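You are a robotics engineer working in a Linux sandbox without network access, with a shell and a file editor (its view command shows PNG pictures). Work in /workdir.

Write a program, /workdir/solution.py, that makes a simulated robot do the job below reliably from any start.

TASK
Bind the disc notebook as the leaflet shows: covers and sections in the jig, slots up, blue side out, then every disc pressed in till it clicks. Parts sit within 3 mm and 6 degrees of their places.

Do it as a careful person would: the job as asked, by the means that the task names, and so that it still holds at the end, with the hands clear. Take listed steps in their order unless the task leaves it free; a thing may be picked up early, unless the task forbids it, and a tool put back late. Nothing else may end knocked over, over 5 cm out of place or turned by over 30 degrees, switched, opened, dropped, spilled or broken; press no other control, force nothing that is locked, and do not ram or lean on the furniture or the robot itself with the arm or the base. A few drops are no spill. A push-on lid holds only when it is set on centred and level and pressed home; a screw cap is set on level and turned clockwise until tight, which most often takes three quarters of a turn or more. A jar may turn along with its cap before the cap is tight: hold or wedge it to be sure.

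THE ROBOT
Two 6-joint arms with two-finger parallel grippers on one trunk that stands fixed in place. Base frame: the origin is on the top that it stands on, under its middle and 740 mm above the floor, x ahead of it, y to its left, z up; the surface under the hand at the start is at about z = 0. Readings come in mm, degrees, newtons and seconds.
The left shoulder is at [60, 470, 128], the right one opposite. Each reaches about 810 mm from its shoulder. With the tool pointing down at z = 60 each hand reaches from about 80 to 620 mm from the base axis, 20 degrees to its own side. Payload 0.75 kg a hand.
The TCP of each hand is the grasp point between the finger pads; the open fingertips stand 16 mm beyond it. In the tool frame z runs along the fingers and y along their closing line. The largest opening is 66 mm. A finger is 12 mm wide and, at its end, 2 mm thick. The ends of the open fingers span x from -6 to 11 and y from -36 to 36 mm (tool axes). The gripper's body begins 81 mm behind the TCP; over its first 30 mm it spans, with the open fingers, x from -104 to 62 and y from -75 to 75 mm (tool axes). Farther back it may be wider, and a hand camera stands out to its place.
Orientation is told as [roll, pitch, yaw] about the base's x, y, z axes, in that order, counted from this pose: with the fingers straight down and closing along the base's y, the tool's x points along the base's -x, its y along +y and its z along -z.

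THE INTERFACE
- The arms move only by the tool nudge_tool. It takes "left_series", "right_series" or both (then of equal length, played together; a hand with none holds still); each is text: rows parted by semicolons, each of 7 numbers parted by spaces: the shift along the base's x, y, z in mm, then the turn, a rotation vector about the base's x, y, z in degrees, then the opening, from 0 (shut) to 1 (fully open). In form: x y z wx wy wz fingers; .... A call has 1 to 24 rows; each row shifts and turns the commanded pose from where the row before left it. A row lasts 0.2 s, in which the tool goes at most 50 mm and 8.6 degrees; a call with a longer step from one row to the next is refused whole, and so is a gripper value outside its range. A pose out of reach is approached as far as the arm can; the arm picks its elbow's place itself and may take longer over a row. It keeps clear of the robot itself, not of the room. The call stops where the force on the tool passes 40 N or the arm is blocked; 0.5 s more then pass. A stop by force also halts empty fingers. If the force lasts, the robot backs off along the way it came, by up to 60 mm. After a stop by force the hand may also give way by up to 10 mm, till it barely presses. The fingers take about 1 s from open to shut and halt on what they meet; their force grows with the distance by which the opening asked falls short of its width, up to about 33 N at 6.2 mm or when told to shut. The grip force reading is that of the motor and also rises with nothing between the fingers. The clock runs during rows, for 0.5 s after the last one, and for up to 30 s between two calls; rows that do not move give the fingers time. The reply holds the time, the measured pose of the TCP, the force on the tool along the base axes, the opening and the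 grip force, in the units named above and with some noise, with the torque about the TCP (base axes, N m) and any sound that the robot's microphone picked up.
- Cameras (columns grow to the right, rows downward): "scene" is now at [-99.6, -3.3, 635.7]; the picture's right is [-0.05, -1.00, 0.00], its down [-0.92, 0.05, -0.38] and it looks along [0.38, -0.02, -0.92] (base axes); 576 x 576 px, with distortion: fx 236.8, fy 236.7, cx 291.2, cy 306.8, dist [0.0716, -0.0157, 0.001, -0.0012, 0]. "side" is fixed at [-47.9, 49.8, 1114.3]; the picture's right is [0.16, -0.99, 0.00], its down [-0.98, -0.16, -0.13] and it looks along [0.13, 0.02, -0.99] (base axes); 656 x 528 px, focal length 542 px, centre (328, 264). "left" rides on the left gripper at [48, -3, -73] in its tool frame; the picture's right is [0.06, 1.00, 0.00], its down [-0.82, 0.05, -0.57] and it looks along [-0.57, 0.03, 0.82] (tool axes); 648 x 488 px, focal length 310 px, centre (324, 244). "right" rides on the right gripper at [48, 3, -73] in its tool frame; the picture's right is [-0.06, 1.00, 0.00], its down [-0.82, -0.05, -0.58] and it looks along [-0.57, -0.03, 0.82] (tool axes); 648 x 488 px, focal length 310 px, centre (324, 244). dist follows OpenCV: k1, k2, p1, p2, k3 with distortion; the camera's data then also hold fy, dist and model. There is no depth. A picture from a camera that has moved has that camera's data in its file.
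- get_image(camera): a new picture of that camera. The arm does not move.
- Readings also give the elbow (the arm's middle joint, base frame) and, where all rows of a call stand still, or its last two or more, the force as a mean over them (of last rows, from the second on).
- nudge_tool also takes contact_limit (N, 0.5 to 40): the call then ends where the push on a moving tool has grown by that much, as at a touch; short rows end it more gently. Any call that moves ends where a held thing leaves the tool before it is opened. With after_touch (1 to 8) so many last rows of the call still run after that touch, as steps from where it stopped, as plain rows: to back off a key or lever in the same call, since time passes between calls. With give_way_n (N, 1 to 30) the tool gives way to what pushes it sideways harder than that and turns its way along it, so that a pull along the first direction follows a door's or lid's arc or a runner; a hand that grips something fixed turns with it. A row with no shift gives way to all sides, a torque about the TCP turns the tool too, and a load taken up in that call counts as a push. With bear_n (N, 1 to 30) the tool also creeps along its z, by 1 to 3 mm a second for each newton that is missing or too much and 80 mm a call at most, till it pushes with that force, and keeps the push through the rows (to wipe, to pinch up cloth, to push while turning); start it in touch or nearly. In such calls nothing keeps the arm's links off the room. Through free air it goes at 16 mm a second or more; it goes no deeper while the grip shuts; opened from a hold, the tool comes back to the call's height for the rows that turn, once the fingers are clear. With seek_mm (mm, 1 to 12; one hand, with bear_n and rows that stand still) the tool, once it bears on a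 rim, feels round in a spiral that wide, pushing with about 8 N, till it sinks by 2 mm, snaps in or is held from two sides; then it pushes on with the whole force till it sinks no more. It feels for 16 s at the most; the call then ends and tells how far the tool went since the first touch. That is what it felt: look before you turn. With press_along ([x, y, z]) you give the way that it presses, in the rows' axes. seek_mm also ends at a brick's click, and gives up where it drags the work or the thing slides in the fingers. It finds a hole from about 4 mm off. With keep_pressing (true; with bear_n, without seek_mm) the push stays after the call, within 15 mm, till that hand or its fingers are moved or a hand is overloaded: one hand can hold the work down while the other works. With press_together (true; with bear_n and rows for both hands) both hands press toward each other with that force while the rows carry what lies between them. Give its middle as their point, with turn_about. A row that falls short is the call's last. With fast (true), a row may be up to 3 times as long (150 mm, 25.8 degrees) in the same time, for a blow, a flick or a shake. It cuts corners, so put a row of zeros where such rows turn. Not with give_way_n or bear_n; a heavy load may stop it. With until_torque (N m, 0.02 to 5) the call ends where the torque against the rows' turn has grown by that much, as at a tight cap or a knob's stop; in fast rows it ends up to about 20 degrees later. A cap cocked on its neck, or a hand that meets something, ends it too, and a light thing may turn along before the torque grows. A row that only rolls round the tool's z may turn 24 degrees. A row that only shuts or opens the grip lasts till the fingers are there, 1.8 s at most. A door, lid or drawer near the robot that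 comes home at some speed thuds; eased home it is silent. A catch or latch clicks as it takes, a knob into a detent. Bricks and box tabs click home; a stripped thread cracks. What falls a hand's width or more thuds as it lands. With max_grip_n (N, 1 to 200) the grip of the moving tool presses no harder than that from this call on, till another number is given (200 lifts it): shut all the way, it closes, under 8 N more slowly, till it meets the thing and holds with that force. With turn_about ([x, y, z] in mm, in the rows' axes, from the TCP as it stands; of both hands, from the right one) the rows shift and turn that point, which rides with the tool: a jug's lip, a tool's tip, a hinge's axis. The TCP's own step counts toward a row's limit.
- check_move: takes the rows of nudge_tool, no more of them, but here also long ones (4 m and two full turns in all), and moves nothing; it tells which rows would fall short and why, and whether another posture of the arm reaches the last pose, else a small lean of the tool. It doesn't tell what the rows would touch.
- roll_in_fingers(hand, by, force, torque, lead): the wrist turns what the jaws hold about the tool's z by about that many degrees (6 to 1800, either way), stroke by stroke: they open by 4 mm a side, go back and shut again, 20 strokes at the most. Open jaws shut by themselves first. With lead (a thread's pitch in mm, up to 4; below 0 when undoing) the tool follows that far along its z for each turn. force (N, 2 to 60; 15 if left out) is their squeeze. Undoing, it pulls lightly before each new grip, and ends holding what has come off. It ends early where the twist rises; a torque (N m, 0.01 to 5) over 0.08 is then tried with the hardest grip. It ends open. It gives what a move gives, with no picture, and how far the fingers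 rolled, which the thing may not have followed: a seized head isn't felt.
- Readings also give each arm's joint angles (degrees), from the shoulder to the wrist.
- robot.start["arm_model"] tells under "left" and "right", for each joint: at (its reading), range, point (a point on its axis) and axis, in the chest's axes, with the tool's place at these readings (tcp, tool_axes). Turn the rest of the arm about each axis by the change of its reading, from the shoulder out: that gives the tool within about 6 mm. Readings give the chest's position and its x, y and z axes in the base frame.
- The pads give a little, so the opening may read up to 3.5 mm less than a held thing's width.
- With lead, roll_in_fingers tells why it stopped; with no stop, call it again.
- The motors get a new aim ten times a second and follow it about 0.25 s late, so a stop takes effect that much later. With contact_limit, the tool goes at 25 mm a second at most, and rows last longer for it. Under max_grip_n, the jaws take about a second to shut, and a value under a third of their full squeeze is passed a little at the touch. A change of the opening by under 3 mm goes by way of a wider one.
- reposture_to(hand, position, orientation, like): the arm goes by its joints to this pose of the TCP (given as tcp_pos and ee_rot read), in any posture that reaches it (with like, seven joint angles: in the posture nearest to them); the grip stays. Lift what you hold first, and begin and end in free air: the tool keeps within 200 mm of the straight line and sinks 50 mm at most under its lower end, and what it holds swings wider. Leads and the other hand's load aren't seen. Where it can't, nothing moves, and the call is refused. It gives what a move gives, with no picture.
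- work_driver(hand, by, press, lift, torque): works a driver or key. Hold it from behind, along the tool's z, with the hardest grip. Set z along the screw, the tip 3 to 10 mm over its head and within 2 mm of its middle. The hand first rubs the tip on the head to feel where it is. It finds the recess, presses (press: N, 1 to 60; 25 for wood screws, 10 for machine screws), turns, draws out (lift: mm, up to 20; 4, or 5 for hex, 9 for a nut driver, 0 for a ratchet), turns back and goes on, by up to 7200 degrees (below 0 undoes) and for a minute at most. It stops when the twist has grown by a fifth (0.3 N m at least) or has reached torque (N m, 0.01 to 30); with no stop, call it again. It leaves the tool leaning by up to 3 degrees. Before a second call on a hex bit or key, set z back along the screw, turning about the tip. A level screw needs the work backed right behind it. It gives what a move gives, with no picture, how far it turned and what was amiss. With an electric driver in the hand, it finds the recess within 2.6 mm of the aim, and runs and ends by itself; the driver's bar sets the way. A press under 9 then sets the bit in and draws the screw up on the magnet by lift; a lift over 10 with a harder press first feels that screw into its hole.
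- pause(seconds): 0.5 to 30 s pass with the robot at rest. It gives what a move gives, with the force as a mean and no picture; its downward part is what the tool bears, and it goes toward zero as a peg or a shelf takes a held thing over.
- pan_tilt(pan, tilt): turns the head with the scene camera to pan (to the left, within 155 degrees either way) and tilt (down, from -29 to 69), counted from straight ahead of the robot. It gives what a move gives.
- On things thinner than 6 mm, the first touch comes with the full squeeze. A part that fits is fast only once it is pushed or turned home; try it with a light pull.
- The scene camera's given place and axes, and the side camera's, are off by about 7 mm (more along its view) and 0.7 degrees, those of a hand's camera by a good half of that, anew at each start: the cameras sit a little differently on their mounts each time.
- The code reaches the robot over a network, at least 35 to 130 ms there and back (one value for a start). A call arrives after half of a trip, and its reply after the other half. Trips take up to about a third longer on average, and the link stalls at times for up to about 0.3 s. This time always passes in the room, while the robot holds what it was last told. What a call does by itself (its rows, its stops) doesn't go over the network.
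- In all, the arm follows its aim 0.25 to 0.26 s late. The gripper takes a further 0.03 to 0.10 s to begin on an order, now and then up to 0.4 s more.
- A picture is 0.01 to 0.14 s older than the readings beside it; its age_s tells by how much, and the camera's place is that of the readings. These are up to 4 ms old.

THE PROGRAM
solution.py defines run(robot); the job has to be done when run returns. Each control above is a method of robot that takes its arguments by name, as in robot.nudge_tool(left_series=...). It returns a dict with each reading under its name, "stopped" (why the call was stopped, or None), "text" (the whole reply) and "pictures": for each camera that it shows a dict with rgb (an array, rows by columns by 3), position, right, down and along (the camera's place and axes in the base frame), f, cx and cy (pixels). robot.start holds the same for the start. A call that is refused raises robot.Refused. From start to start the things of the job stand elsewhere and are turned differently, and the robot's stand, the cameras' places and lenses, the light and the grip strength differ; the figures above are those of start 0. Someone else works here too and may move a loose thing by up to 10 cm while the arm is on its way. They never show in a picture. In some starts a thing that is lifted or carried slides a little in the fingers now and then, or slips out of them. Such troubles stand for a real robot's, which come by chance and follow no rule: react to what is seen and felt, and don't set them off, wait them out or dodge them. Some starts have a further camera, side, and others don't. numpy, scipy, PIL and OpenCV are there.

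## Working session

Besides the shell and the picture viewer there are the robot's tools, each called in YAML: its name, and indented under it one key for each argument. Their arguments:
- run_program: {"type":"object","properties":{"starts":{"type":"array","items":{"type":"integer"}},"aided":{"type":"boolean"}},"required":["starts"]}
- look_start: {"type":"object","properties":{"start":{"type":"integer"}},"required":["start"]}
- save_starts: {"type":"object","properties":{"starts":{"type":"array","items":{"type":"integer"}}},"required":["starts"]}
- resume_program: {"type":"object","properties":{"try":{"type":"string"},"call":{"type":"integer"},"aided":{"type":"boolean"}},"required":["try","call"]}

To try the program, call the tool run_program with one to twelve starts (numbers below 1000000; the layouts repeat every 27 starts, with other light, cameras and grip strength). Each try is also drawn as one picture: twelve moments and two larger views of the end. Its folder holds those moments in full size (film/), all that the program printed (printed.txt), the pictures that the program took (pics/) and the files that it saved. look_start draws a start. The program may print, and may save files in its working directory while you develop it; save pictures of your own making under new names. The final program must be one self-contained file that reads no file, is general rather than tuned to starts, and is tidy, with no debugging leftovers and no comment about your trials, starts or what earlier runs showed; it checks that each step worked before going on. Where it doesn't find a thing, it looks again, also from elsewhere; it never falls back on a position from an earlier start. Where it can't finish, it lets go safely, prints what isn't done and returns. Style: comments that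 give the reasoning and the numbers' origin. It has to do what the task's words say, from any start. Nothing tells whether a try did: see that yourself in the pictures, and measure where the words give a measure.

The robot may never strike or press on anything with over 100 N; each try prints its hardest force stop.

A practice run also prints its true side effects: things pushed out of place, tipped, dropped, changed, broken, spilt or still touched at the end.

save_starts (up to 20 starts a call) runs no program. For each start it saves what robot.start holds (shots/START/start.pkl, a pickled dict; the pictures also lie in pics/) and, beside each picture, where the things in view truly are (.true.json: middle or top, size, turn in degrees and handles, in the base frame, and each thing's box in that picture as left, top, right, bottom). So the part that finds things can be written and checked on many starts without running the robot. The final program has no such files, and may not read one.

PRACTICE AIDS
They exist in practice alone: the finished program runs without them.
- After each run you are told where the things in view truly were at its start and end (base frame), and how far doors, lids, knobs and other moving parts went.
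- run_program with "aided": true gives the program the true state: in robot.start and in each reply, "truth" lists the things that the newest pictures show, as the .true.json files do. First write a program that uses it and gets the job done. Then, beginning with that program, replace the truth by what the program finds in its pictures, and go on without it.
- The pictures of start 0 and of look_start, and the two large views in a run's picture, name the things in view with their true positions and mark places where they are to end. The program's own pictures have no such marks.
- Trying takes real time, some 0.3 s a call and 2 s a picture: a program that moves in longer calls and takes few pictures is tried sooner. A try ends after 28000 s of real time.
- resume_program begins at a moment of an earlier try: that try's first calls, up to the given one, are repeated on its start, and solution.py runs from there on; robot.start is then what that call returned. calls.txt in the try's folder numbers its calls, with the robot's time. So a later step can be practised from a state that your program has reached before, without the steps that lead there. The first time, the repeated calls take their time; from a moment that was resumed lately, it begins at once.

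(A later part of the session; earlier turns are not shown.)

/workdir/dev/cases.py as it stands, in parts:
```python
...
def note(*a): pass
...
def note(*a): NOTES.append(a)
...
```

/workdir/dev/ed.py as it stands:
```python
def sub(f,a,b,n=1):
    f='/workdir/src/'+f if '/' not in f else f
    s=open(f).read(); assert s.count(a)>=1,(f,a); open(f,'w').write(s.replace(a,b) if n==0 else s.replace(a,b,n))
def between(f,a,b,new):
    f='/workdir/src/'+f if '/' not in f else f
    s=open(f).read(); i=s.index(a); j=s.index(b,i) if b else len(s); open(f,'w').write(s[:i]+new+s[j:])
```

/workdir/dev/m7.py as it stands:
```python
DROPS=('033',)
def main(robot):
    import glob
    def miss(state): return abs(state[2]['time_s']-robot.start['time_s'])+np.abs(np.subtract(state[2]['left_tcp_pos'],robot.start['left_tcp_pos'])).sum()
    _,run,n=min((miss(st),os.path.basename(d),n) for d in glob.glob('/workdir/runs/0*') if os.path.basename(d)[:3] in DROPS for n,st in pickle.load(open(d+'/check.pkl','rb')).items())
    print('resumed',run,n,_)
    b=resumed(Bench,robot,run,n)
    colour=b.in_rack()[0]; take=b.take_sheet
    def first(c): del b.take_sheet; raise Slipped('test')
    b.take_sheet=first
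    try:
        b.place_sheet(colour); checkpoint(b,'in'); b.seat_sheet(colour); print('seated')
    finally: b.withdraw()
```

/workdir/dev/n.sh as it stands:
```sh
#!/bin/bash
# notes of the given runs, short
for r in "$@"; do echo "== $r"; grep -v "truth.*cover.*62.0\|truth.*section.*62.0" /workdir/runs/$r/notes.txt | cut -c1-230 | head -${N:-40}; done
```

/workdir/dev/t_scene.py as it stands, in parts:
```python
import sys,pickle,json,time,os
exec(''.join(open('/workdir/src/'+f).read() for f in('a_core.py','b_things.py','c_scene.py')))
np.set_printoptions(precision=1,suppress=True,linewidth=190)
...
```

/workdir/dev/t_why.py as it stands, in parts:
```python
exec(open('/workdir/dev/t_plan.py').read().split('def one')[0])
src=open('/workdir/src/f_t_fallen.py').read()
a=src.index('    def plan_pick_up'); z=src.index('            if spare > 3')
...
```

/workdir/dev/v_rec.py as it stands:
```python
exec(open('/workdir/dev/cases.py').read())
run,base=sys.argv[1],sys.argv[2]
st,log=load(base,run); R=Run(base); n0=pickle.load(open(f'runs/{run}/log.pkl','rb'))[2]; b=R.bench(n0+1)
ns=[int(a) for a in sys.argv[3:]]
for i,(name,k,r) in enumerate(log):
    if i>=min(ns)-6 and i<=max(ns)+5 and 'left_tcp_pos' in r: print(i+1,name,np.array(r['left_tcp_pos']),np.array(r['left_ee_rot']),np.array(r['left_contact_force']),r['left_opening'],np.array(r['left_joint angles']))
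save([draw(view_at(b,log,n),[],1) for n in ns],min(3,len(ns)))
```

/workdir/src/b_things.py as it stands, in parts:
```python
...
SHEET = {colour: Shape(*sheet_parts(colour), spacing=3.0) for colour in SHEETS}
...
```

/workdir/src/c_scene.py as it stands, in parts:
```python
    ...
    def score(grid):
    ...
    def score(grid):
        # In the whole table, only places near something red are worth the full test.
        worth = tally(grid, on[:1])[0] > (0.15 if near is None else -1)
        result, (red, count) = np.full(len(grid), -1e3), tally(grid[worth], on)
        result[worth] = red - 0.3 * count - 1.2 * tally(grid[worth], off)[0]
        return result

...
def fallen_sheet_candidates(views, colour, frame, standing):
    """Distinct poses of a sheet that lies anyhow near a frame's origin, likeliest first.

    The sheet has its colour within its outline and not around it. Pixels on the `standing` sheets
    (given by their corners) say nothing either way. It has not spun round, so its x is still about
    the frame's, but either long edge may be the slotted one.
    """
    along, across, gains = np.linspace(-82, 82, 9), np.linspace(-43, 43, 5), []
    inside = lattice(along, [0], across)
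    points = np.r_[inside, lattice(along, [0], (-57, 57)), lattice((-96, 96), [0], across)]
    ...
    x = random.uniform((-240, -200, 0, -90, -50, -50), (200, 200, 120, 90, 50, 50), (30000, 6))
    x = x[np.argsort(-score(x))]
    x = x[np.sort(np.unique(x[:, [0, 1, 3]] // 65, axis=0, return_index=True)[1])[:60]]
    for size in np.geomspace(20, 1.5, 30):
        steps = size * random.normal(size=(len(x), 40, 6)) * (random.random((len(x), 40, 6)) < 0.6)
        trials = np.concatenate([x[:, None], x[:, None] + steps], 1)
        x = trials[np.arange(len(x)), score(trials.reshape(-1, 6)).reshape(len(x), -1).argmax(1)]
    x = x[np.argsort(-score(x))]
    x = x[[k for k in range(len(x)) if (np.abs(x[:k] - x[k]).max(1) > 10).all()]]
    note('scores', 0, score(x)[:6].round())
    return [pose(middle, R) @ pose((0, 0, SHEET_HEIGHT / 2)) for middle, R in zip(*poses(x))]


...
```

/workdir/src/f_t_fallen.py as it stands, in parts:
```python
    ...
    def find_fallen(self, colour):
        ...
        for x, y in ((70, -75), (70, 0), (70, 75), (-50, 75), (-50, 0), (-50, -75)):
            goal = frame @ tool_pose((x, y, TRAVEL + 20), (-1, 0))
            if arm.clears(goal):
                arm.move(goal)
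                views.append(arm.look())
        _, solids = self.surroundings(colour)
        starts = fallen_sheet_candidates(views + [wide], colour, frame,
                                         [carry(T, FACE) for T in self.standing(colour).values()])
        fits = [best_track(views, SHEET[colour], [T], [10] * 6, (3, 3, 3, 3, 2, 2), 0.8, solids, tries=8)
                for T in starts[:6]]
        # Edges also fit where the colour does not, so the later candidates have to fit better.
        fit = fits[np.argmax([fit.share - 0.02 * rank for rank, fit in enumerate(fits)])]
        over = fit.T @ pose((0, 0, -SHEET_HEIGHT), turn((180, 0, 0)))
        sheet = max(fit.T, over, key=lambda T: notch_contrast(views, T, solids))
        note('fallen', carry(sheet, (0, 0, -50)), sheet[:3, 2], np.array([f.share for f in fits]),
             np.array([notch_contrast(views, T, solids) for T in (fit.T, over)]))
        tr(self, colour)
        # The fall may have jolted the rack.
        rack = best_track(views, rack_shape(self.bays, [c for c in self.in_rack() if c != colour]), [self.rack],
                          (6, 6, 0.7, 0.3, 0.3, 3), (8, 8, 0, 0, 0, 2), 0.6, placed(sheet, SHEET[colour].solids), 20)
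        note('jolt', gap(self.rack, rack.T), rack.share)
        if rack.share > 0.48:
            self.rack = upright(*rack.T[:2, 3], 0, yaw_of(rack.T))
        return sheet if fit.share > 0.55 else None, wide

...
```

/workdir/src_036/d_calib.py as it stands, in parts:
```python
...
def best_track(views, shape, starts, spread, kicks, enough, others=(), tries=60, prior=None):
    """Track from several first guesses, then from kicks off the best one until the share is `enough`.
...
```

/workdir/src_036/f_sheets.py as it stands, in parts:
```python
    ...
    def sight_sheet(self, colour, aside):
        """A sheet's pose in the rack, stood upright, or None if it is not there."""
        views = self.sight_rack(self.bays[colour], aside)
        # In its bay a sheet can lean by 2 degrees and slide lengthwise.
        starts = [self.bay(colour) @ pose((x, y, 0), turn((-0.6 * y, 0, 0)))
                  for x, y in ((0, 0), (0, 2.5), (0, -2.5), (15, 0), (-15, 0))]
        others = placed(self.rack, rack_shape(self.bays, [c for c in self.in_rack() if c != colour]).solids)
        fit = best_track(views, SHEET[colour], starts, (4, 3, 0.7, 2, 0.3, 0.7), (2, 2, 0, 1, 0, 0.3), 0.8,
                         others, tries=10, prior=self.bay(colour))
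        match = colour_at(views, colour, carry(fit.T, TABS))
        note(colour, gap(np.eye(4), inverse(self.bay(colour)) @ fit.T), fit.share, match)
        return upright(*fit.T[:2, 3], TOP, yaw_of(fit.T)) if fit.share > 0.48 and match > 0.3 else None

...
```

```bash
cd /workdir; python3 - <<'EOF'
exec(open('/workdir/dev/ed.py').read())
sub('c_scene.py',"""    x = x[[k for k in range(len(x)) if (np.abs(x[:k] - x[k]).max(1) > 10).all()]]
    note('scores', 0, score(x)[:6].round())
""","""    x = x[:1 + (score(x[1:]) > 0.75 * score(x[:1])).sum()]
    x = x[[k for k in range(len(x)) if (np.abs(x[:k] - x[k]).max(1) > 10).all()]][:6]
""")
sub('c_scene.py','"""Distinct poses of a sheet that lies anyhow near a frame\'s origin, likeliest first.','"""The likeliest few poses of a sheet that lies anyhow near a frame\'s origin.')
f='f_t_fallen.py'
between(f,"        fits = [best_track(views, SHEET[colour], [T]","        over = fit.T","""        fit = max((best_track(views, SHEET[colour], [T], [10] * 6, (3, 3, 3, 3, 2, 2), 0.8, solids, tries=12)
                   for T in starts), key=lambda fit: fit.share)
""")
sub(f,"np.array([f.share for f in fits]),","fit.share,")
sub(f,"fit.share > 0.55 else None","fit.share > 0.48 else None")
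EOF
python3 dev/t_find.py | cut -c1-250; dev/mk.sh dev/m7.py
```

```text
('037_start101', 98) black 12s truth [111.0, 249.0, 67.0] 61 found [115.22 250.25  68.45] fallen [-0.87 -0.02  0.49] 0.84 [1.33 0.04]
('038_start101', 98) black 11s truth [111.0, 249.0, 67.0] 61 found [115.56 250.55  70.05] fallen [-0.87 -0.02  0.49] 0.88 [1.34 0.04]
('038_start101', 169) black 8s truth [264.0, 513.0, 89.0] 90 found [373.30  52.89   4.33] fallen [ 0.16 -0.99 -0.03] 0.67 [-0.16  0.12]
('039_start102', 125) yellow 6s truth [100.0, 219.0, 45.0] 90 found [103.86 222.05  44.74] fallen [-1.00 -0.01  0.00] 0.7 [ 1.80 -0.03]
('039_start102', 174) yellow 6s truth [104.0, 210.0, 45.0] 90 found [108.20 213.61  44.84] fallen [-1.00  0.03 -0.01] 0.73 [ 1.77 -0.02]
('039_start102', 226) yellow 6s truth [104.0, 226.0, 45.0] 90 found [108.12 229.18  45.22] fallen [-1.00  0.01  0.00] 0.76 [ 1.80 -0.02]
('039_start102', 274) yellow 6s truth [105.0, 214.0, 45.0] 90 found [108.98 217.37  44.18] fallen [-1.00  0.01 -0.01] 0.73 [-0.00  1.73]
('039_start102', 325) yellow 6s truth [104.0, 229.0, 45.0] 90 found [107.75 232.79  45.53] fallen [-1.00  0.00 -0.00] 0.71 [0.03 1.78]
('040_start102', 125) yellow 6s truth [100.0, 219.0, 45.0] 90 found [104.25 222.93  45.01] fallen [-1.00 -0.01  0.00] 0.7 [-0.20  1.80]
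('041_start101', 98) black 10s truth [111.0, 249.0, 67.0] 61 found [114.33 249.84  66.38] fallen [-0.87 -0.02  0.49] 0.95 [1.36 0.04]
('042_start105', 216) pink 6s truth [158.0, 192.0, 82.0] 32 found [154.37 192.64  81.14] fallen [-0.53 -0.08  0.85] 0.76 [ 1.50 -0.02]
('042_start105', 266) pink 5s truth [247.0, 238.0, 9.0] 83 found [243.28 239.17   7.68] fallen [-0.99 -0.11  0.12] 0.72 [ 1.82 -0.10]
('043_start108', 229) pink 6s truth [239.0, 206.0, 25.0] 116 found [240.71 209.24  25.09] fallen [ 0.90  0.05 -0.44] 0.85 [ 1.28 -0.05]
('043_start108', 280) pink 6s truth [247.0, 196.0, 10.0] 98 found [248.98 199.42   9.35] fallen [ 0.99  0.06 -0.14] 0.76 [ 1.61 -0.03]
('044_start111', 127) yellow 10s truth [180.0, 147.0, 60.0] 66 found [182.80 147.80  59.56] fallen [-0.81 -0.44  0.40] 0.57 [ 1.28 -0.04]
('045_start112', 249) blue 7s truth [234.0, 162.0, 52.0] 38 found [239.15 161.36  49.75] fallen [0.56 0.23 0.80] 0.71 [ 1.82 -0.03]
```

resume_program:
  try: "033_start105"
  call: 191
  aided: true

```text
start 105: the program ran to its end; ended at 491 s after 88 calls; force stops 0; side effects: none; picture: runs/046_start105/film.png
truly, at the start (base frame, mm): black back cover middle [45.0, 194.0, 62.0], turned -81.0 degrees; yellow leaf section middle [91.0, 202.0, 62.0], turned -81.0 degrees; white leaf section middle [180.0, 215.0, 62.0], turned -81.0 degrees; pink leaf section middle [2.0, 188.0, 62.0], turned -81.0 degrees; blue front cover middle [137.0, 209.0, 62.0], turned -81.0 degrees; binding disc middle [59.0, -202.0, 32.0], turned -72.0 degrees; binding disc middle [71.0, -240.0, 32.0], turned -72.0 degrees; binding disc middle [84.0, -278.0, 32.0], turned -72.0 degrees; binding disc middle [96.0, -316.0, 32.0], turned -72.0 degrees; binding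 disc middle [132.0, -199.0, 32.0], turned -72.0 degrees; binding disc middle [144.0, -237.0, 32.0], turned -72.0 degrees; binding disc middle [156.0, -275.0, 32.0], turned -72.0 degrees; disc notebook leaflet middle [458.0, 18.0, 133.0], turned -88.0 degrees; disc stand middle [110.0, -248.0, 11.0], turned -72.0 degrees; sheet rack middle [91.0, 202.0, 21.0], turned -81.0 degrees; left clip middle [539.0, -453.0, 64.0], turned to -0.0 degrees (shut 0.0, open 100.0)
truly, at the end (base frame, mm): black back cover middle [216.0, -50.0, 62.0], turned -90.0 degrees; yellow leaf section middle [211.0, -50.0, 62.0], turned -90.0 degrees; white leaf section middle [205.0, -50.0, 62.0], turned -90.0 degrees; pink leaf section middle [205.0, 348.0, 10.0], turned -156.0 degrees; blue front cover middle [132.0, 209.0, 62.0], turned -82.0 degrees; binding disc middle [59.0, -202.0, 32.0], turned -72.0 degrees; binding disc middle [71.0, -240.0, 32.0], turned -72.0 degrees; binding disc middle [84.0, -278.0, 32.0], turned -72.0 degrees; binding disc middle [96.0, -316.0, 32.0], turned -72.0 degrees; binding disc middle [132.0, -199.0, 32.0], turned -72.0 degrees; binding disc middle [144.0, -237.0, 32.0], turned -72.0 degrees; binding disc middle [156.0, -275.0, 32.0], turned -72.0 degrees; left clip middle [539.0, -453.0, 64.0], turned to -0.0 degrees (shut 0.0, open 100.0); disc stand middle [110.0, -248.0, 11.0], turned -72.0 degrees; box lid middle [560.0, -550.0, 78.0], turned -78.0 degrees; pen pot middle [560.0, 470.0, 49.0], turned -90.0 degrees
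truly, parts that move: left clip turns from 0 (shut) to 100 (open) degrees: -0 at the start, -0 to -0 on the way, -0 at the end
resumed 033_start105 191 0.29999999999998295
The pink sheet slipped out of the hand.
The pink sheet slipped out of the hand.
Traceback (most recent call last):
  File "solution.py", line 2086, in main
    b.place_sheet(colour); checkpoint(b,'in'); b.seat_sheet(colour); print('seated')
    ~~~~~~~~~~~~~^^^^^^^^
  File "solution.py", line 1521, in place_sheet
    (self.recover_sheet if lost else self.take_sheet)(colour)
    ~~~~~~~~~~~~~~~~~~~~~~~~~~~~~~~~~~~~~~~~~~~~~~~~~^^^^^^^^
  File "solution.py", line 1737, in recover_sheet
    grip, entry, arm.opening = self.plan_pick_up(colour, sheet)
                               ~~~~~~~~~~~~~~~~~^^^^^^^^^^^^^^^
  File "solution.py", line 1642, in plan_pick_up
    raise Unfinished(f'the {colour} sheet has fallen where the hand cannot take it')
<run_path>.Unfinished: the pink sheet has fallen where the hand cannot take it
```

resume_program:
  try: "033_start108"
  call: 204
  aided: true

```text
start 108: the program ran to its end; ended at 575 s after 112 calls; force stops 0; side effects: none; picture: runs/047_start108/film.png
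truly, at the start (base frame, mm): black back cover middle [48.0, 201.0, 62.0], turned -86.0 degrees; yellow leaf section middle [94.0, 204.0, 62.0], turned -86.0 degrees; white leaf section middle [184.0, 210.0, 62.0], turned -86.0 degrees; pink leaf section middle [4.0, 198.0, 62.0], turned -86.0 degrees; blue front cover middle [140.0, 207.0, 62.0], turned -86.0 degrees; binding disc middle [72.0, -222.0, 32.0], turned -111.0 degrees; binding disc middle [58.0, -259.0, 32.0], turned -111.0 degrees; binding disc middle [43.0, -296.0, 32.0], turned -111.0 degrees; binding disc middle [29.0, -334.0, 32.0], turned -111.0 degrees; binding disc middle [130.0, -266.0, 32.0], turned -111.0 degrees; binding disc middle [116.0, -303.0, 32.0], turned -111.0 degrees; binding disc middle [101.0, -340.0, 32.0], turned -111.0 degrees; disc notebook leaflet middle [472.0, -106.0, 133.0], turned -105.0 degrees; pen pot middle [560.0, 470.0, 49.0], turned -90.0 degrees; left clip middle [540.0, -453.0, 64.0], turned to -0.0 degrees (shut 0.0, open 100.0); disc stand middle [82.0, -290.0, 11.0], turned -111.0 degrees
truly, at the end (base frame, mm): black back cover middle [216.0, -50.0, 62.0], turned -90.0 degrees; yellow leaf section middle [212.0, -49.0, 62.0], turned -90.0 degrees; white leaf section middle [206.0, -50.0, 62.0], turned -90.0 degrees; pink leaf section middle [200.0, -50.0, 62.0], turned -90.0 degrees; blue front cover middle [140.0, 207.0, 62.0], turned -86.0 degrees; binding disc middle [72.0, -222.0, 32.0], turned -111.0 degrees; binding disc middle [58.0, -259.0, 32.0], turned -111.0 degrees; binding disc middle [43.0, -296.0, 32.0], turned -111.0 degrees; binding disc middle [29.0, -334.0, 32.0], turned -111.0 degrees; binding disc middle [130.0, -266.0, 32.0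], turned -111.0 degrees; binding disc middle [116.0, -303.0, 32.0], turned -111.0 degrees; binding disc middle [101.0, -340.0, 32.0], turned -111.0 degrees; disc stand middle [82.0, -290.0, 11.0], turned -111.0 degrees; left clip middle [540.0, -453.0, 64.0], turned to -0.0 degrees (shut 0.0, open 100.0); box lid middle [560.0, -550.0, 78.0], turned -78.0 degrees; sheet rack middle [94.0, 204.0, 21.0], turned -86.0 degrees
truly, parts that move: left clip turns from 0 (shut) to 100 (open) degrees: -0 at the start, -0 to -0 on the way, -0 at the end
resumed 033_start108 204 0.4000000000000057
The pink sheet slipped out of the hand.
[247] STOP stopped in row 5 (left hand): the held thing left the tool; the commanded pose is now the measured one
seated
```

```bash
cd /workdir; N=24 dev/n.sh 046_start105 047_start108
```

```text
== 046_start105
[191] slipped
[216] fallen [154.36 192.55  81.06] [-0.53 -0.08  0.85] 0.77 [ 1.50 -0.06]
[216]    truth pink leaf section [158.0, 192.0, 82.0] -81.0 32 [38.0, 125.0]
[216] jolt [-1.17 -1.46 -0.07  0.00  0.06 -0.28] 0.8
[216] options 27
[218] plan 3.68 [  1.00   1.00 -15.00] 0 50 entry [155.11 270.75  66.44] [-0.38 -0.69 -0.61] 41.63 8.23 [  19.66   -9.11  153.42   59.87   64.88 -165.96]
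[227] last look [ 1.35 -0.27  0.12  0.27  0.23  0.32] 0.97
[232] taken 29.7
[238] lifted 5.4
[238]    truth pink leaf section [161.0, 229.0, 236.0] -50.0 89 [150.0, 321.0]
[243] shown [ 6.49 -0.60  8.55  0.01 -0.32 -0.02] 0.3
[243]    truth pink leaf section [232.0, 379.0, 259.0] 180.0 152 [173.0, 345.0]
[245] spot [300.00 440.00] 180.0 1.0
[248] TEXT the left upper arm leant on something, up to 5 N
[248] stood [ 4.78  0.14 -3.73 -0.01 -0.88  0.53] [8.2, -1.3, 6.6]
[249]    truth pink leaf section [200.0, 433.0, 134.0] -176.0 178 [81.0, 187.0]
[250] TEXT the left upper arm leant on something, up to 5 N
[253] slipped
[277] fallen [201.09 347.69   9.26] [-0.41  0.91 -0.10] 0.71 [-0.13  1.77]
[277]    truth pink leaf section [205.0, 348.0, 10.0] -156.0 95 [0.0, 19.0]
[277] jolt [-0.50 -0.41  0.51  0.01 -0.14 -0.47] 0.83
[277] options 0
Traceback (most recent call last):
  File "solution.py", line 2063, in run
== 047_start108
[204] slipped
[229] fallen [240.79 209.27  25.09] [ 0.89  0.05 -0.44] 0.89 [ 1.22 -0.03]
[229]    truth pink leaf section [239.0, 206.0, 25.0] -87.0 116 [0.0, 49.0]
[229] jolt [-0.11  0.40  0.04 -0.20 -0.13  0.13] 0.85
[229] options 39
[231] plan 3.37 [ 1.00  1.00 15.00] 0 -50 entry [213.63 285.83  41.38] [-0.06 -0.63 -0.78] 41.63 7.47 [ 19.78 -12.85 154.35  61.42  45.22  -7.96]
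[241] last look [-1.65  0.97 -2.13  0.09  0.20 -0.10] 0.98
[246] taken 29.2
[247] STOP stopped in row 5 (left hand): the held thing left the tool; the commanded pose is now the measured one
[253] lifted 5.1
[258] shown [ 4.40  4.64 19.22 -0.68  9.59  0.40] 0.98
[258]    truth pink leaf section [334.0, 376.0, 245.0] -3.0 80 [148.0, 341.0]
[260] spot [300.00 440.00] 180.0 1.0
[263] stood [ 1.64  0.15 -1.83 -0.24  0.10  0.23] [-3.7, 0.8, 19.4]
[264]    truth pink leaf section [301.0, 436.0, 89.0] 83.0 90 [0.0, 178.0]
[268] regripped 5.1
[268]    truth pink leaf section [301.0, 436.0, 89.0] 122.0 90 [0.0, 178.0]
[271] spot [300.00 440.00] 90.0 1.0
[275] stood [ 0.14  0.73 -2.12 -0.16 -0.04  0.35] [-0.5, 2.0, 9.7]
[276]    truth pink leaf section [302.0, 441.0, 50.0] -90.0 0 [0.0, 100.0]
[280] regripped 5.5
[280]    truth pink leaf section [302.0, 441.0, 50.0] -90.0 1 [0.0, 100.0]
[284] post [ 0.41 -0.70 -0.54 -0.00  0.03  0.01] 0.73
[286] in hand [ 3.93  0.04 -5.27  0.15 -0.07 -0.00] 1.0
```

```bash
cd /workdir; ls runs | tail -4; sed -n '100,215p' src/f_t_fallen.py; python3 dev/v_rec.py 046_start105 033_start105 238 243 >/dev/null
```

```text
044_start111
045_start112
046_start105
047_start108
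        """Bring the open fingers round the edge of a fallen sheet. Returns whether they got there."""
        arm, before = self.sheet_arm, entry @ pose((0, 0, -45))
        posture = arm.joints_for(entry)
        arm.move(at_height(arm.planned(), TURNING))
        arm.swing(at_height(before, TURNING), posture)
        arm.move(raised(before, 60))
        if not arm.lower(before, 10):
            return False
        arm.settle(before, 1.5)
        # The calibration holds less well for a tipped hand, so its own camera has the last word.
        fit = best_track([arm.look()], SHEET[colour], [sheet], (5, 5, 5, 2, 2, 2), (4, 4, 4, 1, 1, 1), 0.85,
                         self.surroundings(colour)[1], tries=30, prior=sheet)
        note('last look', gap(sheet, fit.T), fit.share)
        if fit.share > 0.5 and arm.lower(fit.T @ inverse(sheet) @ entry):
            return True
        arm.move(before, step=10)
        return False

    def lift_out(self, colour):
        """Shut the fingers on a fallen sheet and lift it high above the rest. The hand may end empty."""
        arm = self.sheet_arm
        # A hard grip on a sheet that lies askew between the pads would lever the rack aside.
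        arm.limit_grip(10)
        arm.grip(0)
        note('taken', arm.reading('opening'))
        for goal in raised(arm.planned(), 130), at_height(arm.planned(), TURNING):
            # The robot may take the sheet's turning into line for its loss, and stop the call.
            lifted = any(arm.push(goal, step=12) for _ in range(3))
            arm.limit_grip(200)
            if not lifted:
                break
        if arm.grip(0) > 0.6:
            arm.held_width = min(arm.reading('opening'), SHEETS[colour])
        arm.look(); note('lifted', arm.reading('opening')); tr(self, colour)

    def show_sheet(self, colour, quarters, held):
        """Hold the sheet up to the other hand's camera, and return the grip as it is: the lift may swivel it."""
        arm, side = self.sheet_arm, np.sign(self.sheet_arm.points[0, 1])
        # The turn is made out in front of the arm, away from the robot's post.
        arm.move(pose((270, 235 * side, TURNING), arm.planned()[:3, :3]), step=25)
        arm.swing(at_height(upright(320, 380 * side, 0, 180) @ held, TURNING), arm.at)
        self.disc_arm.move(tool_pose((250, -50 * side, 280), (1, 6 * side), 50))
        in_hand = inverse(held) @ on_edge(quarters)
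        starts = [arm.pose() @ twist((0, 0, slide, 0, swivel, 0)) @ in_hand
                  for slide in (0, -10, 10) for swivel in range(-40, 41, 8)]
        fit = best_track([self.disc_arm.look()], SHEET[colour], starts, (15, 3, 15, 1, 15, 1), (6, 0, 6, 0, 3, 0), 0.85,
                         arm.solids(), tries=30)
        change = gap(np.eye(4), inverse(arm.pose() @ in_hand) @ fit.T)
        note('shown', change, fit.share); tr(self, colour)
        return on_edge(quarters) @ inverse(in_hand @ twist(change * (1, 0, 1, 0, 1, 0))) if fit.share > 0.6 else held

    def bare_spot(self, grips, view):
        """A frame on the bare table in front of the sheet arm, where it can hold a standing sheet by these grips."""
        arm, rack = self.sheet_arm, placed(self.rack, [box((-100, 100), (-125, 125), (-100, 100))])
        # The table under the sheet, and under the hand's body.
        ground = np.concatenate([lattice(np.arange(-100, 101, 10), (-30, 0, 30), [0])]
                                + [carry(grip, lattice(np.arange(-100, 81, 20), (-70, 0, 70), [-90])) * (1, 1, 0)
                                   for grip in grips])
        spots = [upright(x, y * np.sign(arm.points[0, 1]), 0, yaw)
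                 for x, y, yaw in lattice((300, 330, 360, 390), (440, 400, 480), (180, 135, 225, 90, 270))]
        bare = [round(colour_at([view], 'wood', carry(spot, ground)), 1) for spot in spots]
        for share, spot in sorted(zip(bare, spots), key=lambda pair: -pair[0]):
            if (share > 0.75 and clearance(carry(spot, ground), rack) > 0
                    and all(arm.reaches(spot @ grip, arm.at) and arm.clears(spot @ grip) for grip in grips)):
                note('spot', spot[:2, 3], yaw_of(spot), share)
                return spot
        raise Unfinished('there is no room on the table to take a new grip on the fallen sheet')

    def regrip(self, colour, held, wanted, view):
        """Stand the held sheet on the table, and slide the barely open fingers along it to another grip."""
        arm, spot = self.sheet_arm, self.bare_spot((held, wanted), view)
        arm.swing(at_height(spot @ held, TURNING), arm.at)
        arm.move(raised(spot @ held, 30), step=20)
        arm.push(raised(spot @ held, -5), step=6)
        note('stood', gap(spot @ held, arm.pose()), arm.reading('contact_force'))
        arm.look(); tr(self, colour)
        arm.grip(SHEETS[colour] + 6)
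        arm.move(spot @ held, spot @ wanted, step=8)
        if not arm.take(SHEETS[colour]):
            arm.grip(20)
            raise Slipped(f'the {colour} sheet fell over')
        self.source = spot @ wanted, 50
        arm.look(); note('regripped', arm.reading('opening')); tr(self, colour)
        arm.move(at_height(arm.planned(), TURNING), step=25)

    def recover_sheet(self, colour):
        """Take a lost sheet up again, from its bay if it has dropped back in, or else from where it lies."""
        arm, (sheet, wide) = self.sheet_arm, self.find_fallen(colour)
        if sheet is None or np.abs(gap(np.eye(4), inverse(self.bay(colour)) @ sheet))[1:].max() < 8:
            self.take_post()
            self.take_sheet(colour)
            return
        grip, entry, arm.opening = self.plan_pick_up(colour, sheet)
        self.source = entry, 100
        try:
            if self.close_in(colour, sheet, entry):
                self.lift_out(colour)
            if arm.held_width:
                held, way = self.show_sheet(colour, grip[0], edge_grip(*grip)), np.sign(grip[0])
                # A grip across a corner serves both its edges, so each one brings the sheet a quarter turn on.
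                for quarters in way * np.arange(abs(grip[0]), 0, -1):
                    self.regrip(colour, held, edge_grip(quarters, -way, -45 * way), wide)
                    held = edge_grip(quarters - way, way, 45 * way)
                self.regrip(colour, held, on_edge(0) @ SHEET_GRIP, wide)
                arm.swing(self.in_slot(0, CARRY + 20) @ pose((250, 0, 0)) @ SHEET_GRIP, arm.at)
                self.source = self.bay(colour) @ SHEET_GRIP, CARRY - FLOOR
        except Blocked:
            raise Unfinished(f'the hand was stopped in taking up the fallen {colour} sheet') from None
        self.take_post()
```

View /workdir/pics/z.png

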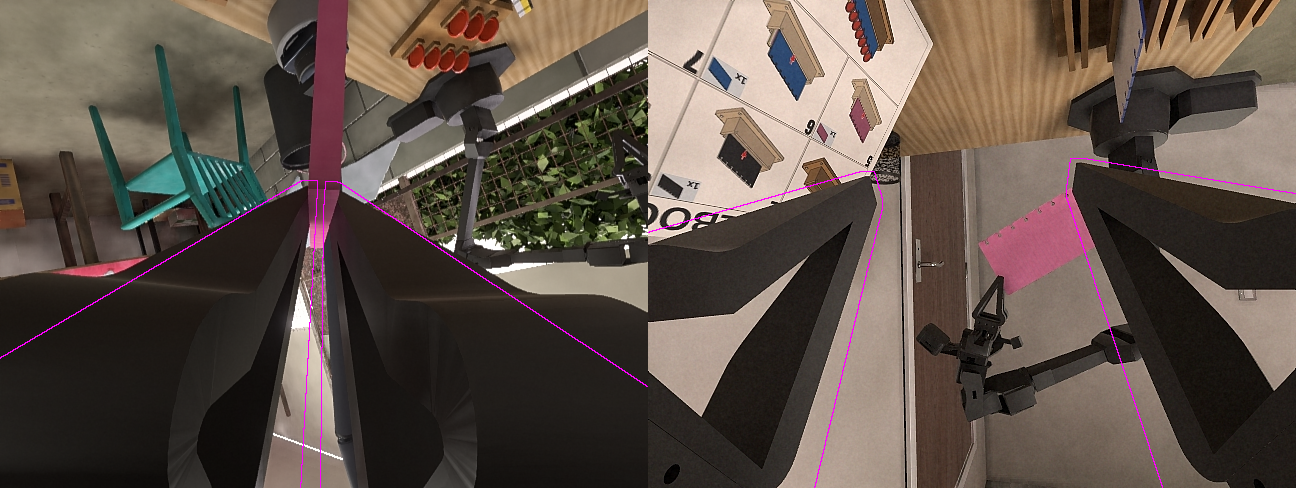

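```bash
cd /workdir && wc -l src/*.py && cat src/f_t_fallen.py
```

```text
   549 src/a_core.py
   124 src/b_things.py
   342 src/c_scene.py
    86 src/d_calib.py
   153 src/e_job.py
   291 src/f_sheets.py
   208 src/f_t_fallen.py
   261 src/g_discs.py
    13 src/z_run.py
  2027 total

    # -------------------------------------------------------- a fallen sheet

    def standing(self, colour):
        """The other sheets' poses, in the rack and in the jig."""
        middles = np.cumsum([SHEETS[c] for c in self.stacked]) - SLOT[1]
        return {**{c: self.bay(c) for c in self.in_rack() if c != colour},
                **{c: self.in_slot(y - SHEETS[c] / 2 + 1, FLOOR) for c, y in zip(self.stacked, middles)}}

    def surroundings(self, colour):
        """All that stands around a fallen sheet, as points on it and as solids."""
        sheets = self.standing(colour)
        things = [(T, SHEET[c]) for c, T in sheets.items()] + [(self.rack, rack_shape(self.bays, [])), (self.jig, JIG)]
        points = [carry(T, shape.points) for T, shape in things] + [carry(T, FACE) for T in sheets.values()]
        return np.concatenate(points), [planes for T, shape in things for planes in placed(T, shape.solids)]

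    def find_fallen(self, colour):
        """A lost sheet's pose, from the head and from above the place where the hand now is; or None."""
        arm, views = self.sheet_arm, []
        frame = upright(*(self.rack[:2, 3] + arm.planned()[:2, 3]) / 2, 0, yaw_of(self.rack))
        for each in self.arms.values():
            self.park(each)
        wide = next(self.head_views())
        arm.opening = FULL_OPENING
        for x, y in ((70, -75), (70, 0), (70, 75), (-50, 75), (-50, 0), (-50, -75)):
            goal = frame @ tool_pose((x, y, TRAVEL + 20), (-1, 0))
            if arm.clears(goal):
                arm.move(goal)
                views.append(arm.look())
        _, solids = self.surroundings(colour)
        starts = fallen_sheet_candidates(views + [wide], colour, frame,
                                         [carry(T, FACE) for T in self.standing(colour).values()])
        fit = max((best_track(views, SHEET[colour], [T], [10] * 6, (3, 3, 3, 3, 2, 2), 0.8, solids, tries=12)
                   for T in starts), key=lambda fit: fit.share)
        over = fit.T @ pose((0, 0, -SHEET_HEIGHT), turn((180, 0, 0)))
        sheet = max(fit.T, over, key=lambda T: notch_contrast(views, T, solids))
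        note('fallen', carry(sheet, (0, 0, -50)), sheet[:3, 2], fit.share,
             np.array([notch_contrast(views, T, solids) for T in (fit.T, over)]))
        tr(self, colour)
        # The fall may have jolted the rack.
        rack = best_track(views, rack_shape(self.bays, [c for c in self.in_rack() if c != colour]), [self.rack],
                          (6, 6, 0.7, 0.3, 0.3, 3), (8, 8, 0, 0, 0, 2), 0.6, placed(sheet, SHEET[colour].solids), 20)
        note('jolt', gap(self.rack, rack.T), rack.share)
        if rack.share > 0.48:
            self.rack = upright(*rack.T[:2, 3], 0, yaw_of(rack.T))
        return sheet if fit.share > 0.48 else None, wide

    def room_gauge(self, colour):
        """A function of the tool's pose and opening: how far the hand then stays from all but the fallen sheet."""
        (points, solids), side = self.surroundings(colour), np.sign(self.sheet_arm.points[0, 1])
        # The table, and the leaflet, which leans back from 90 mm or more behind the jig's middle.
        solids += placed(self.jig, [box((-900, 900), (-900, 900), (-100, 0)),
                                    solid([(x, self.outward * y, z) for x in (-330, 330)
                                           for y, z in ((90, 0), (275, 265), (300, 0))])])

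        def room(T, opening):
            # The robot does not keep its forearm off the head's post, so the wrist stays before or beside that.
            x, y, _ = carry(T, (0, 0, -200))
            hand = [finger_corners(opening).reshape(-1, 3), GRIPPER_BODY, HAND_CAMERA]
            return min(np.hypot(max(x, 0), max(side * y, 0)) - 70, clearance(carry(T, np.concatenate(hand)), solids),
                       clearance(carry(inverse(T), points), [solid(corners) for corners in hand]))
        return room

    def plan_pick_up(self, colour, sheet):
        """The best way to take a fallen sheet: the grip (see edge_grip), the tool's pose and the opening.

        The hand may meet the sheet askew, with one fingertip on its upper face, since the sheet
        turns into line with the fingers as it is lifted.
        """
        arm, room, options = self.sheet_arm, self.room_gauge(colour), []
        grips = itertools.product((0, 1, -1, 2), np.linspace(-1, 1, 5), range(-45, 46, 15))
        # Only the blue cover's two faces differ, so any other sheet may go in turned end for end.
        for grip, spin, skew in itertools.product(grips, (0,) if colour == 'blue' else (0, 180), range(-60, 61, 10)):
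            tool, upper = edge_grip(*grip), -np.sign(skew)
            # The more askew, the deeper the bite, so that the sheet's edge still comes well up the lower pad.
            tips, deeper = carry(tool, (PAD_X, 0, TIP)), abs(skew) / 6
            width = (BITE + deeper) * np.sin(np.radians(abs(skew))) + SHEETS[colour] * np.cos(np.radians(skew))
            askew = (twist((*tips + (0, upper * SHEETS[colour] / 2 + skew / 30, -deeper), skew, 0, 0))
                     @ pose(-tips - (0, upper * width / 2, 0)) @ tool)
            entry = sheet @ upright(0, 0, 0, spin) @ inverse(on_edge(grip[0])) @ askew
            opening = width + 13
            fits = carry(inverse(tool) @ on_edge(grip[0]), FACE)[:, 2].min() > HAND_CAMERA[:, 2].max()
            spare = room(entry, opening) if entry[2, 2] < -0.4 and fits else 0
            if spare > 3:
                # In line with the sheet, with room to spare, from above, and with few grips to follow.
                cost = ((skew / 30) ** 2 + 15 / min(spare, 12) + 3 * entry[2, 2] + abs(grip[0]) / 2
                        + abs(grip[1]) / 4 + abs(grip[2]) / 90)
                options.append((cost, grip, entry, opening, spin, skew))
        note('options', len(options))
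        for cost, grip, entry, opening, spin, skew in sorted(options, key=lambda option: option[0]):
            ends = entry, entry @ pose((0, 0, -45))
            if (all(room(raised(T, rise), opening) > 3 for T in ends for rise in range(0, 101, 20))
                    and all(arm.reaches(T) and arm.clears(T) for T in ends)):
                note('plan', cost, np.array(grip), spin, skew, 'entry', entry[:3, 3], entry[:3, 2], opening,
                     room(entry, opening), arm.joints_for(entry))
                return grip, entry, opening
        raise Unfinished(f'the {colour} sheet has fallen where the hand cannot take it')

    def close_in(self, colour, sheet, entry):
        """Bring the open fingers round the edge of a fallen sheet. Returns whether they got there."""
        arm, before = self.sheet_arm, entry @ pose((0, 0, -45))
        posture = arm.joints_for(entry)
        arm.move(at_height(arm.planned(), TURNING))
        arm.swing(at_height(before, TURNING), posture)
        arm.move(raised(before, 60))
        if not arm.lower(before, 10):
            return False
        arm.settle(before, 1.5)
        # The calibration holds less well for a tipped hand, so its own camera has the last word.
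        fit = best_track([arm.look()], SHEET[colour], [sheet], (5, 5, 5, 2, 2, 2), (4, 4, 4, 1, 1, 1), 0.85,
                         self.surroundings(colour)[1], tries=30, prior=sheet)
        note('last look', gap(sheet, fit.T), fit.share)
        if fit.share > 0.5 and arm.lower(fit.T @ inverse(sheet) @ entry):
            return True
        arm.move(before, step=10)
        return False

    def lift_out(self, colour):
        """Shut the fingers on a fallen sheet and lift it high above the rest. The hand may end empty."""
        arm = self.sheet_arm
        # A hard grip on a sheet that lies askew between the pads would lever the rack aside.
        arm.limit_grip(10)
        arm.grip(0)
        note('taken', arm.reading('opening'))
        for goal in raised(arm.planned(), 130), at_height(arm.planned(), TURNING):
            # The robot may take the sheet's turning into line for its loss, and stop the call.
            lifted = any(arm.push(goal, step=12) for _ in range(3))
            arm.limit_grip(200)
            if not lifted:
                break
        if arm.grip(0) > 0.6:
            arm.held_width = min(arm.reading('opening'), SHEETS[colour])
        arm.look(); note('lifted', arm.reading('opening')); tr(self, colour)

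    def show_sheet(self, colour, quarters, held):
        """Hold the sheet up to the other hand's camera, and return the grip as it is: the lift may swivel it."""
        arm, side = self.sheet_arm, np.sign(self.sheet_arm.points[0, 1])
        # The turn is made out in front of the arm, away from the robot's post.
        arm.move(pose((270, 235 * side, TURNING), arm.planned()[:3, :3]), step=25)
        arm.swing(at_height(upright(320, 380 * side, 0, 180) @ held, TURNING), arm.at)
        self.disc_arm.move(tool_pose((250, -50 * side, 280), (1, 6 * side), 50))
        in_hand = inverse(held) @ on_edge(quarters)
        starts = [arm.pose() @ twist((0, 0, slide, 0, swivel, 0)) @ in_hand
                  for slide in (0, -10, 10) for swivel in range(-40, 41, 8)]
        fit = best_track([self.disc_arm.look()], SHEET[colour], starts, (15, 3, 15, 1, 15, 1), (6, 0, 6, 0, 3, 0), 0.85,
                         arm.solids(), tries=30)
        change = gap(np.eye(4), inverse(arm.pose() @ in_hand) @ fit.T)
        note('shown', change, fit.share); tr(self, colour)
        return on_edge(quarters) @ inverse(in_hand @ twist(change * (1, 0, 1, 0, 1, 0))) if fit.share > 0.6 else held

    def bare_spot(self, grips, view):
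        """A frame on the bare table in front of the sheet arm, where it can hold a standing sheet by these grips."""
        arm, rack = self.sheet_arm, placed(self.rack, [box((-100, 100), (-125, 125), (-100, 100))])
        # The table under the sheet, and under the hand's body.
        ground = np.concatenate([lattice(np.arange(-100, 101, 10), (-30, 0, 30), [0])]
                                + [carry(grip, lattice(np.arange(-100, 81, 20), (-70, 0, 70), [-90])) * (1, 1, 0)
                                   for grip in grips])
        spots = [upright(x, y * np.sign(arm.points[0, 1]), 0, yaw)
                 for x, y, yaw in lattice((300, 330, 360, 390), (440, 400, 480), (180, 135, 225, 90, 270))]
        bare = [round(colour_at([view], 'wood', carry(spot, ground)), 1) for spot in spots]
        for share, spot in sorted(zip(bare, spots), key=lambda pair: -pair[0]):
            if (share > 0.75 and clearance(carry(spot, ground), rack) > 0
                    and all(arm.reaches(spot @ grip, arm.at) and arm.clears(spot @ grip) for grip in grips)):
                note('spot', spot[:2, 3], yaw_of(spot), share)
                return spot
        raise Unfinished('there is no room on the table to take a new grip on the fallen sheet')

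    def regrip(self, colour, held, wanted, view):
        """Stand the held sheet on the table, and slide the barely open fingers along it to another grip."""
        arm, spot = self.sheet_arm, self.bare_spot((held, wanted), view)
        arm.swing(at_height(spot @ held, TURNING), arm.at)
        arm.move(raised(spot @ held, 30), step=20)
        arm.push(raised(spot @ held, -5), step=6)
        note('stood', gap(spot @ held, arm.pose()), arm.reading('contact_force'))
        arm.look(); tr(self, colour)
        arm.grip(SHEETS[colour] + 6)
        arm.move(spot @ held, spot @ wanted, step=8)
        if not arm.take(SHEETS[colour]):
            arm.grip(20)
            raise Slipped(f'the {colour} sheet fell over')
        self.source = spot @ wanted, 50
        arm.look(); note('regripped', arm.reading('opening')); tr(self, colour)
        arm.move(at_height(arm.planned(), TURNING), step=25)

    def recover_sheet(self, colour):
        """Take a lost sheet up again, from its bay if it has dropped back in, or else from where it lies."""
        arm, (sheet, wide) = self.sheet_arm, self.find_fallen(colour)
        if sheet is None or np.abs(gap(np.eye(4), inverse(self.bay(colour)) @ sheet))[1:].max() < 8:
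            self.take_post()
            self.take_sheet(colour)
            return
        grip, entry, arm.opening = self.plan_pick_up(colour, sheet)
        self.source = entry, 100
        try:
            if self.close_in(colour, sheet, entry):
                self.lift_out(colour)
            if arm.held_width:
                held, way = self.show_sheet(colour, grip[0], edge_grip(*grip)), np.sign(grip[0])
                # A grip across a corner serves both its edges, so each one brings the sheet a quarter turn on.
                for quarters in way * np.arange(abs(grip[0]), 0, -1):
                    self.regrip(colour, held, edge_grip(quarters, -way, -45 * way), wide)
                    held = edge_grip(quarters - way, way, 45 * way)
                self.regrip(colour, held, on_edge(0) @ SHEET_GRIP, wide)
                arm.swing(self.in_slot(0, CARRY + 20) @ pose((250, 0, 0)) @ SHEET_GRIP, arm.at)
                self.source = self.bay(colour) @ SHEET_GRIP, CARRY - FLOOR
        except Blocked:
            raise Unfinished(f'the hand was stopped in taking up the fallen {colour} sheet') from None
        self.take_post()
```

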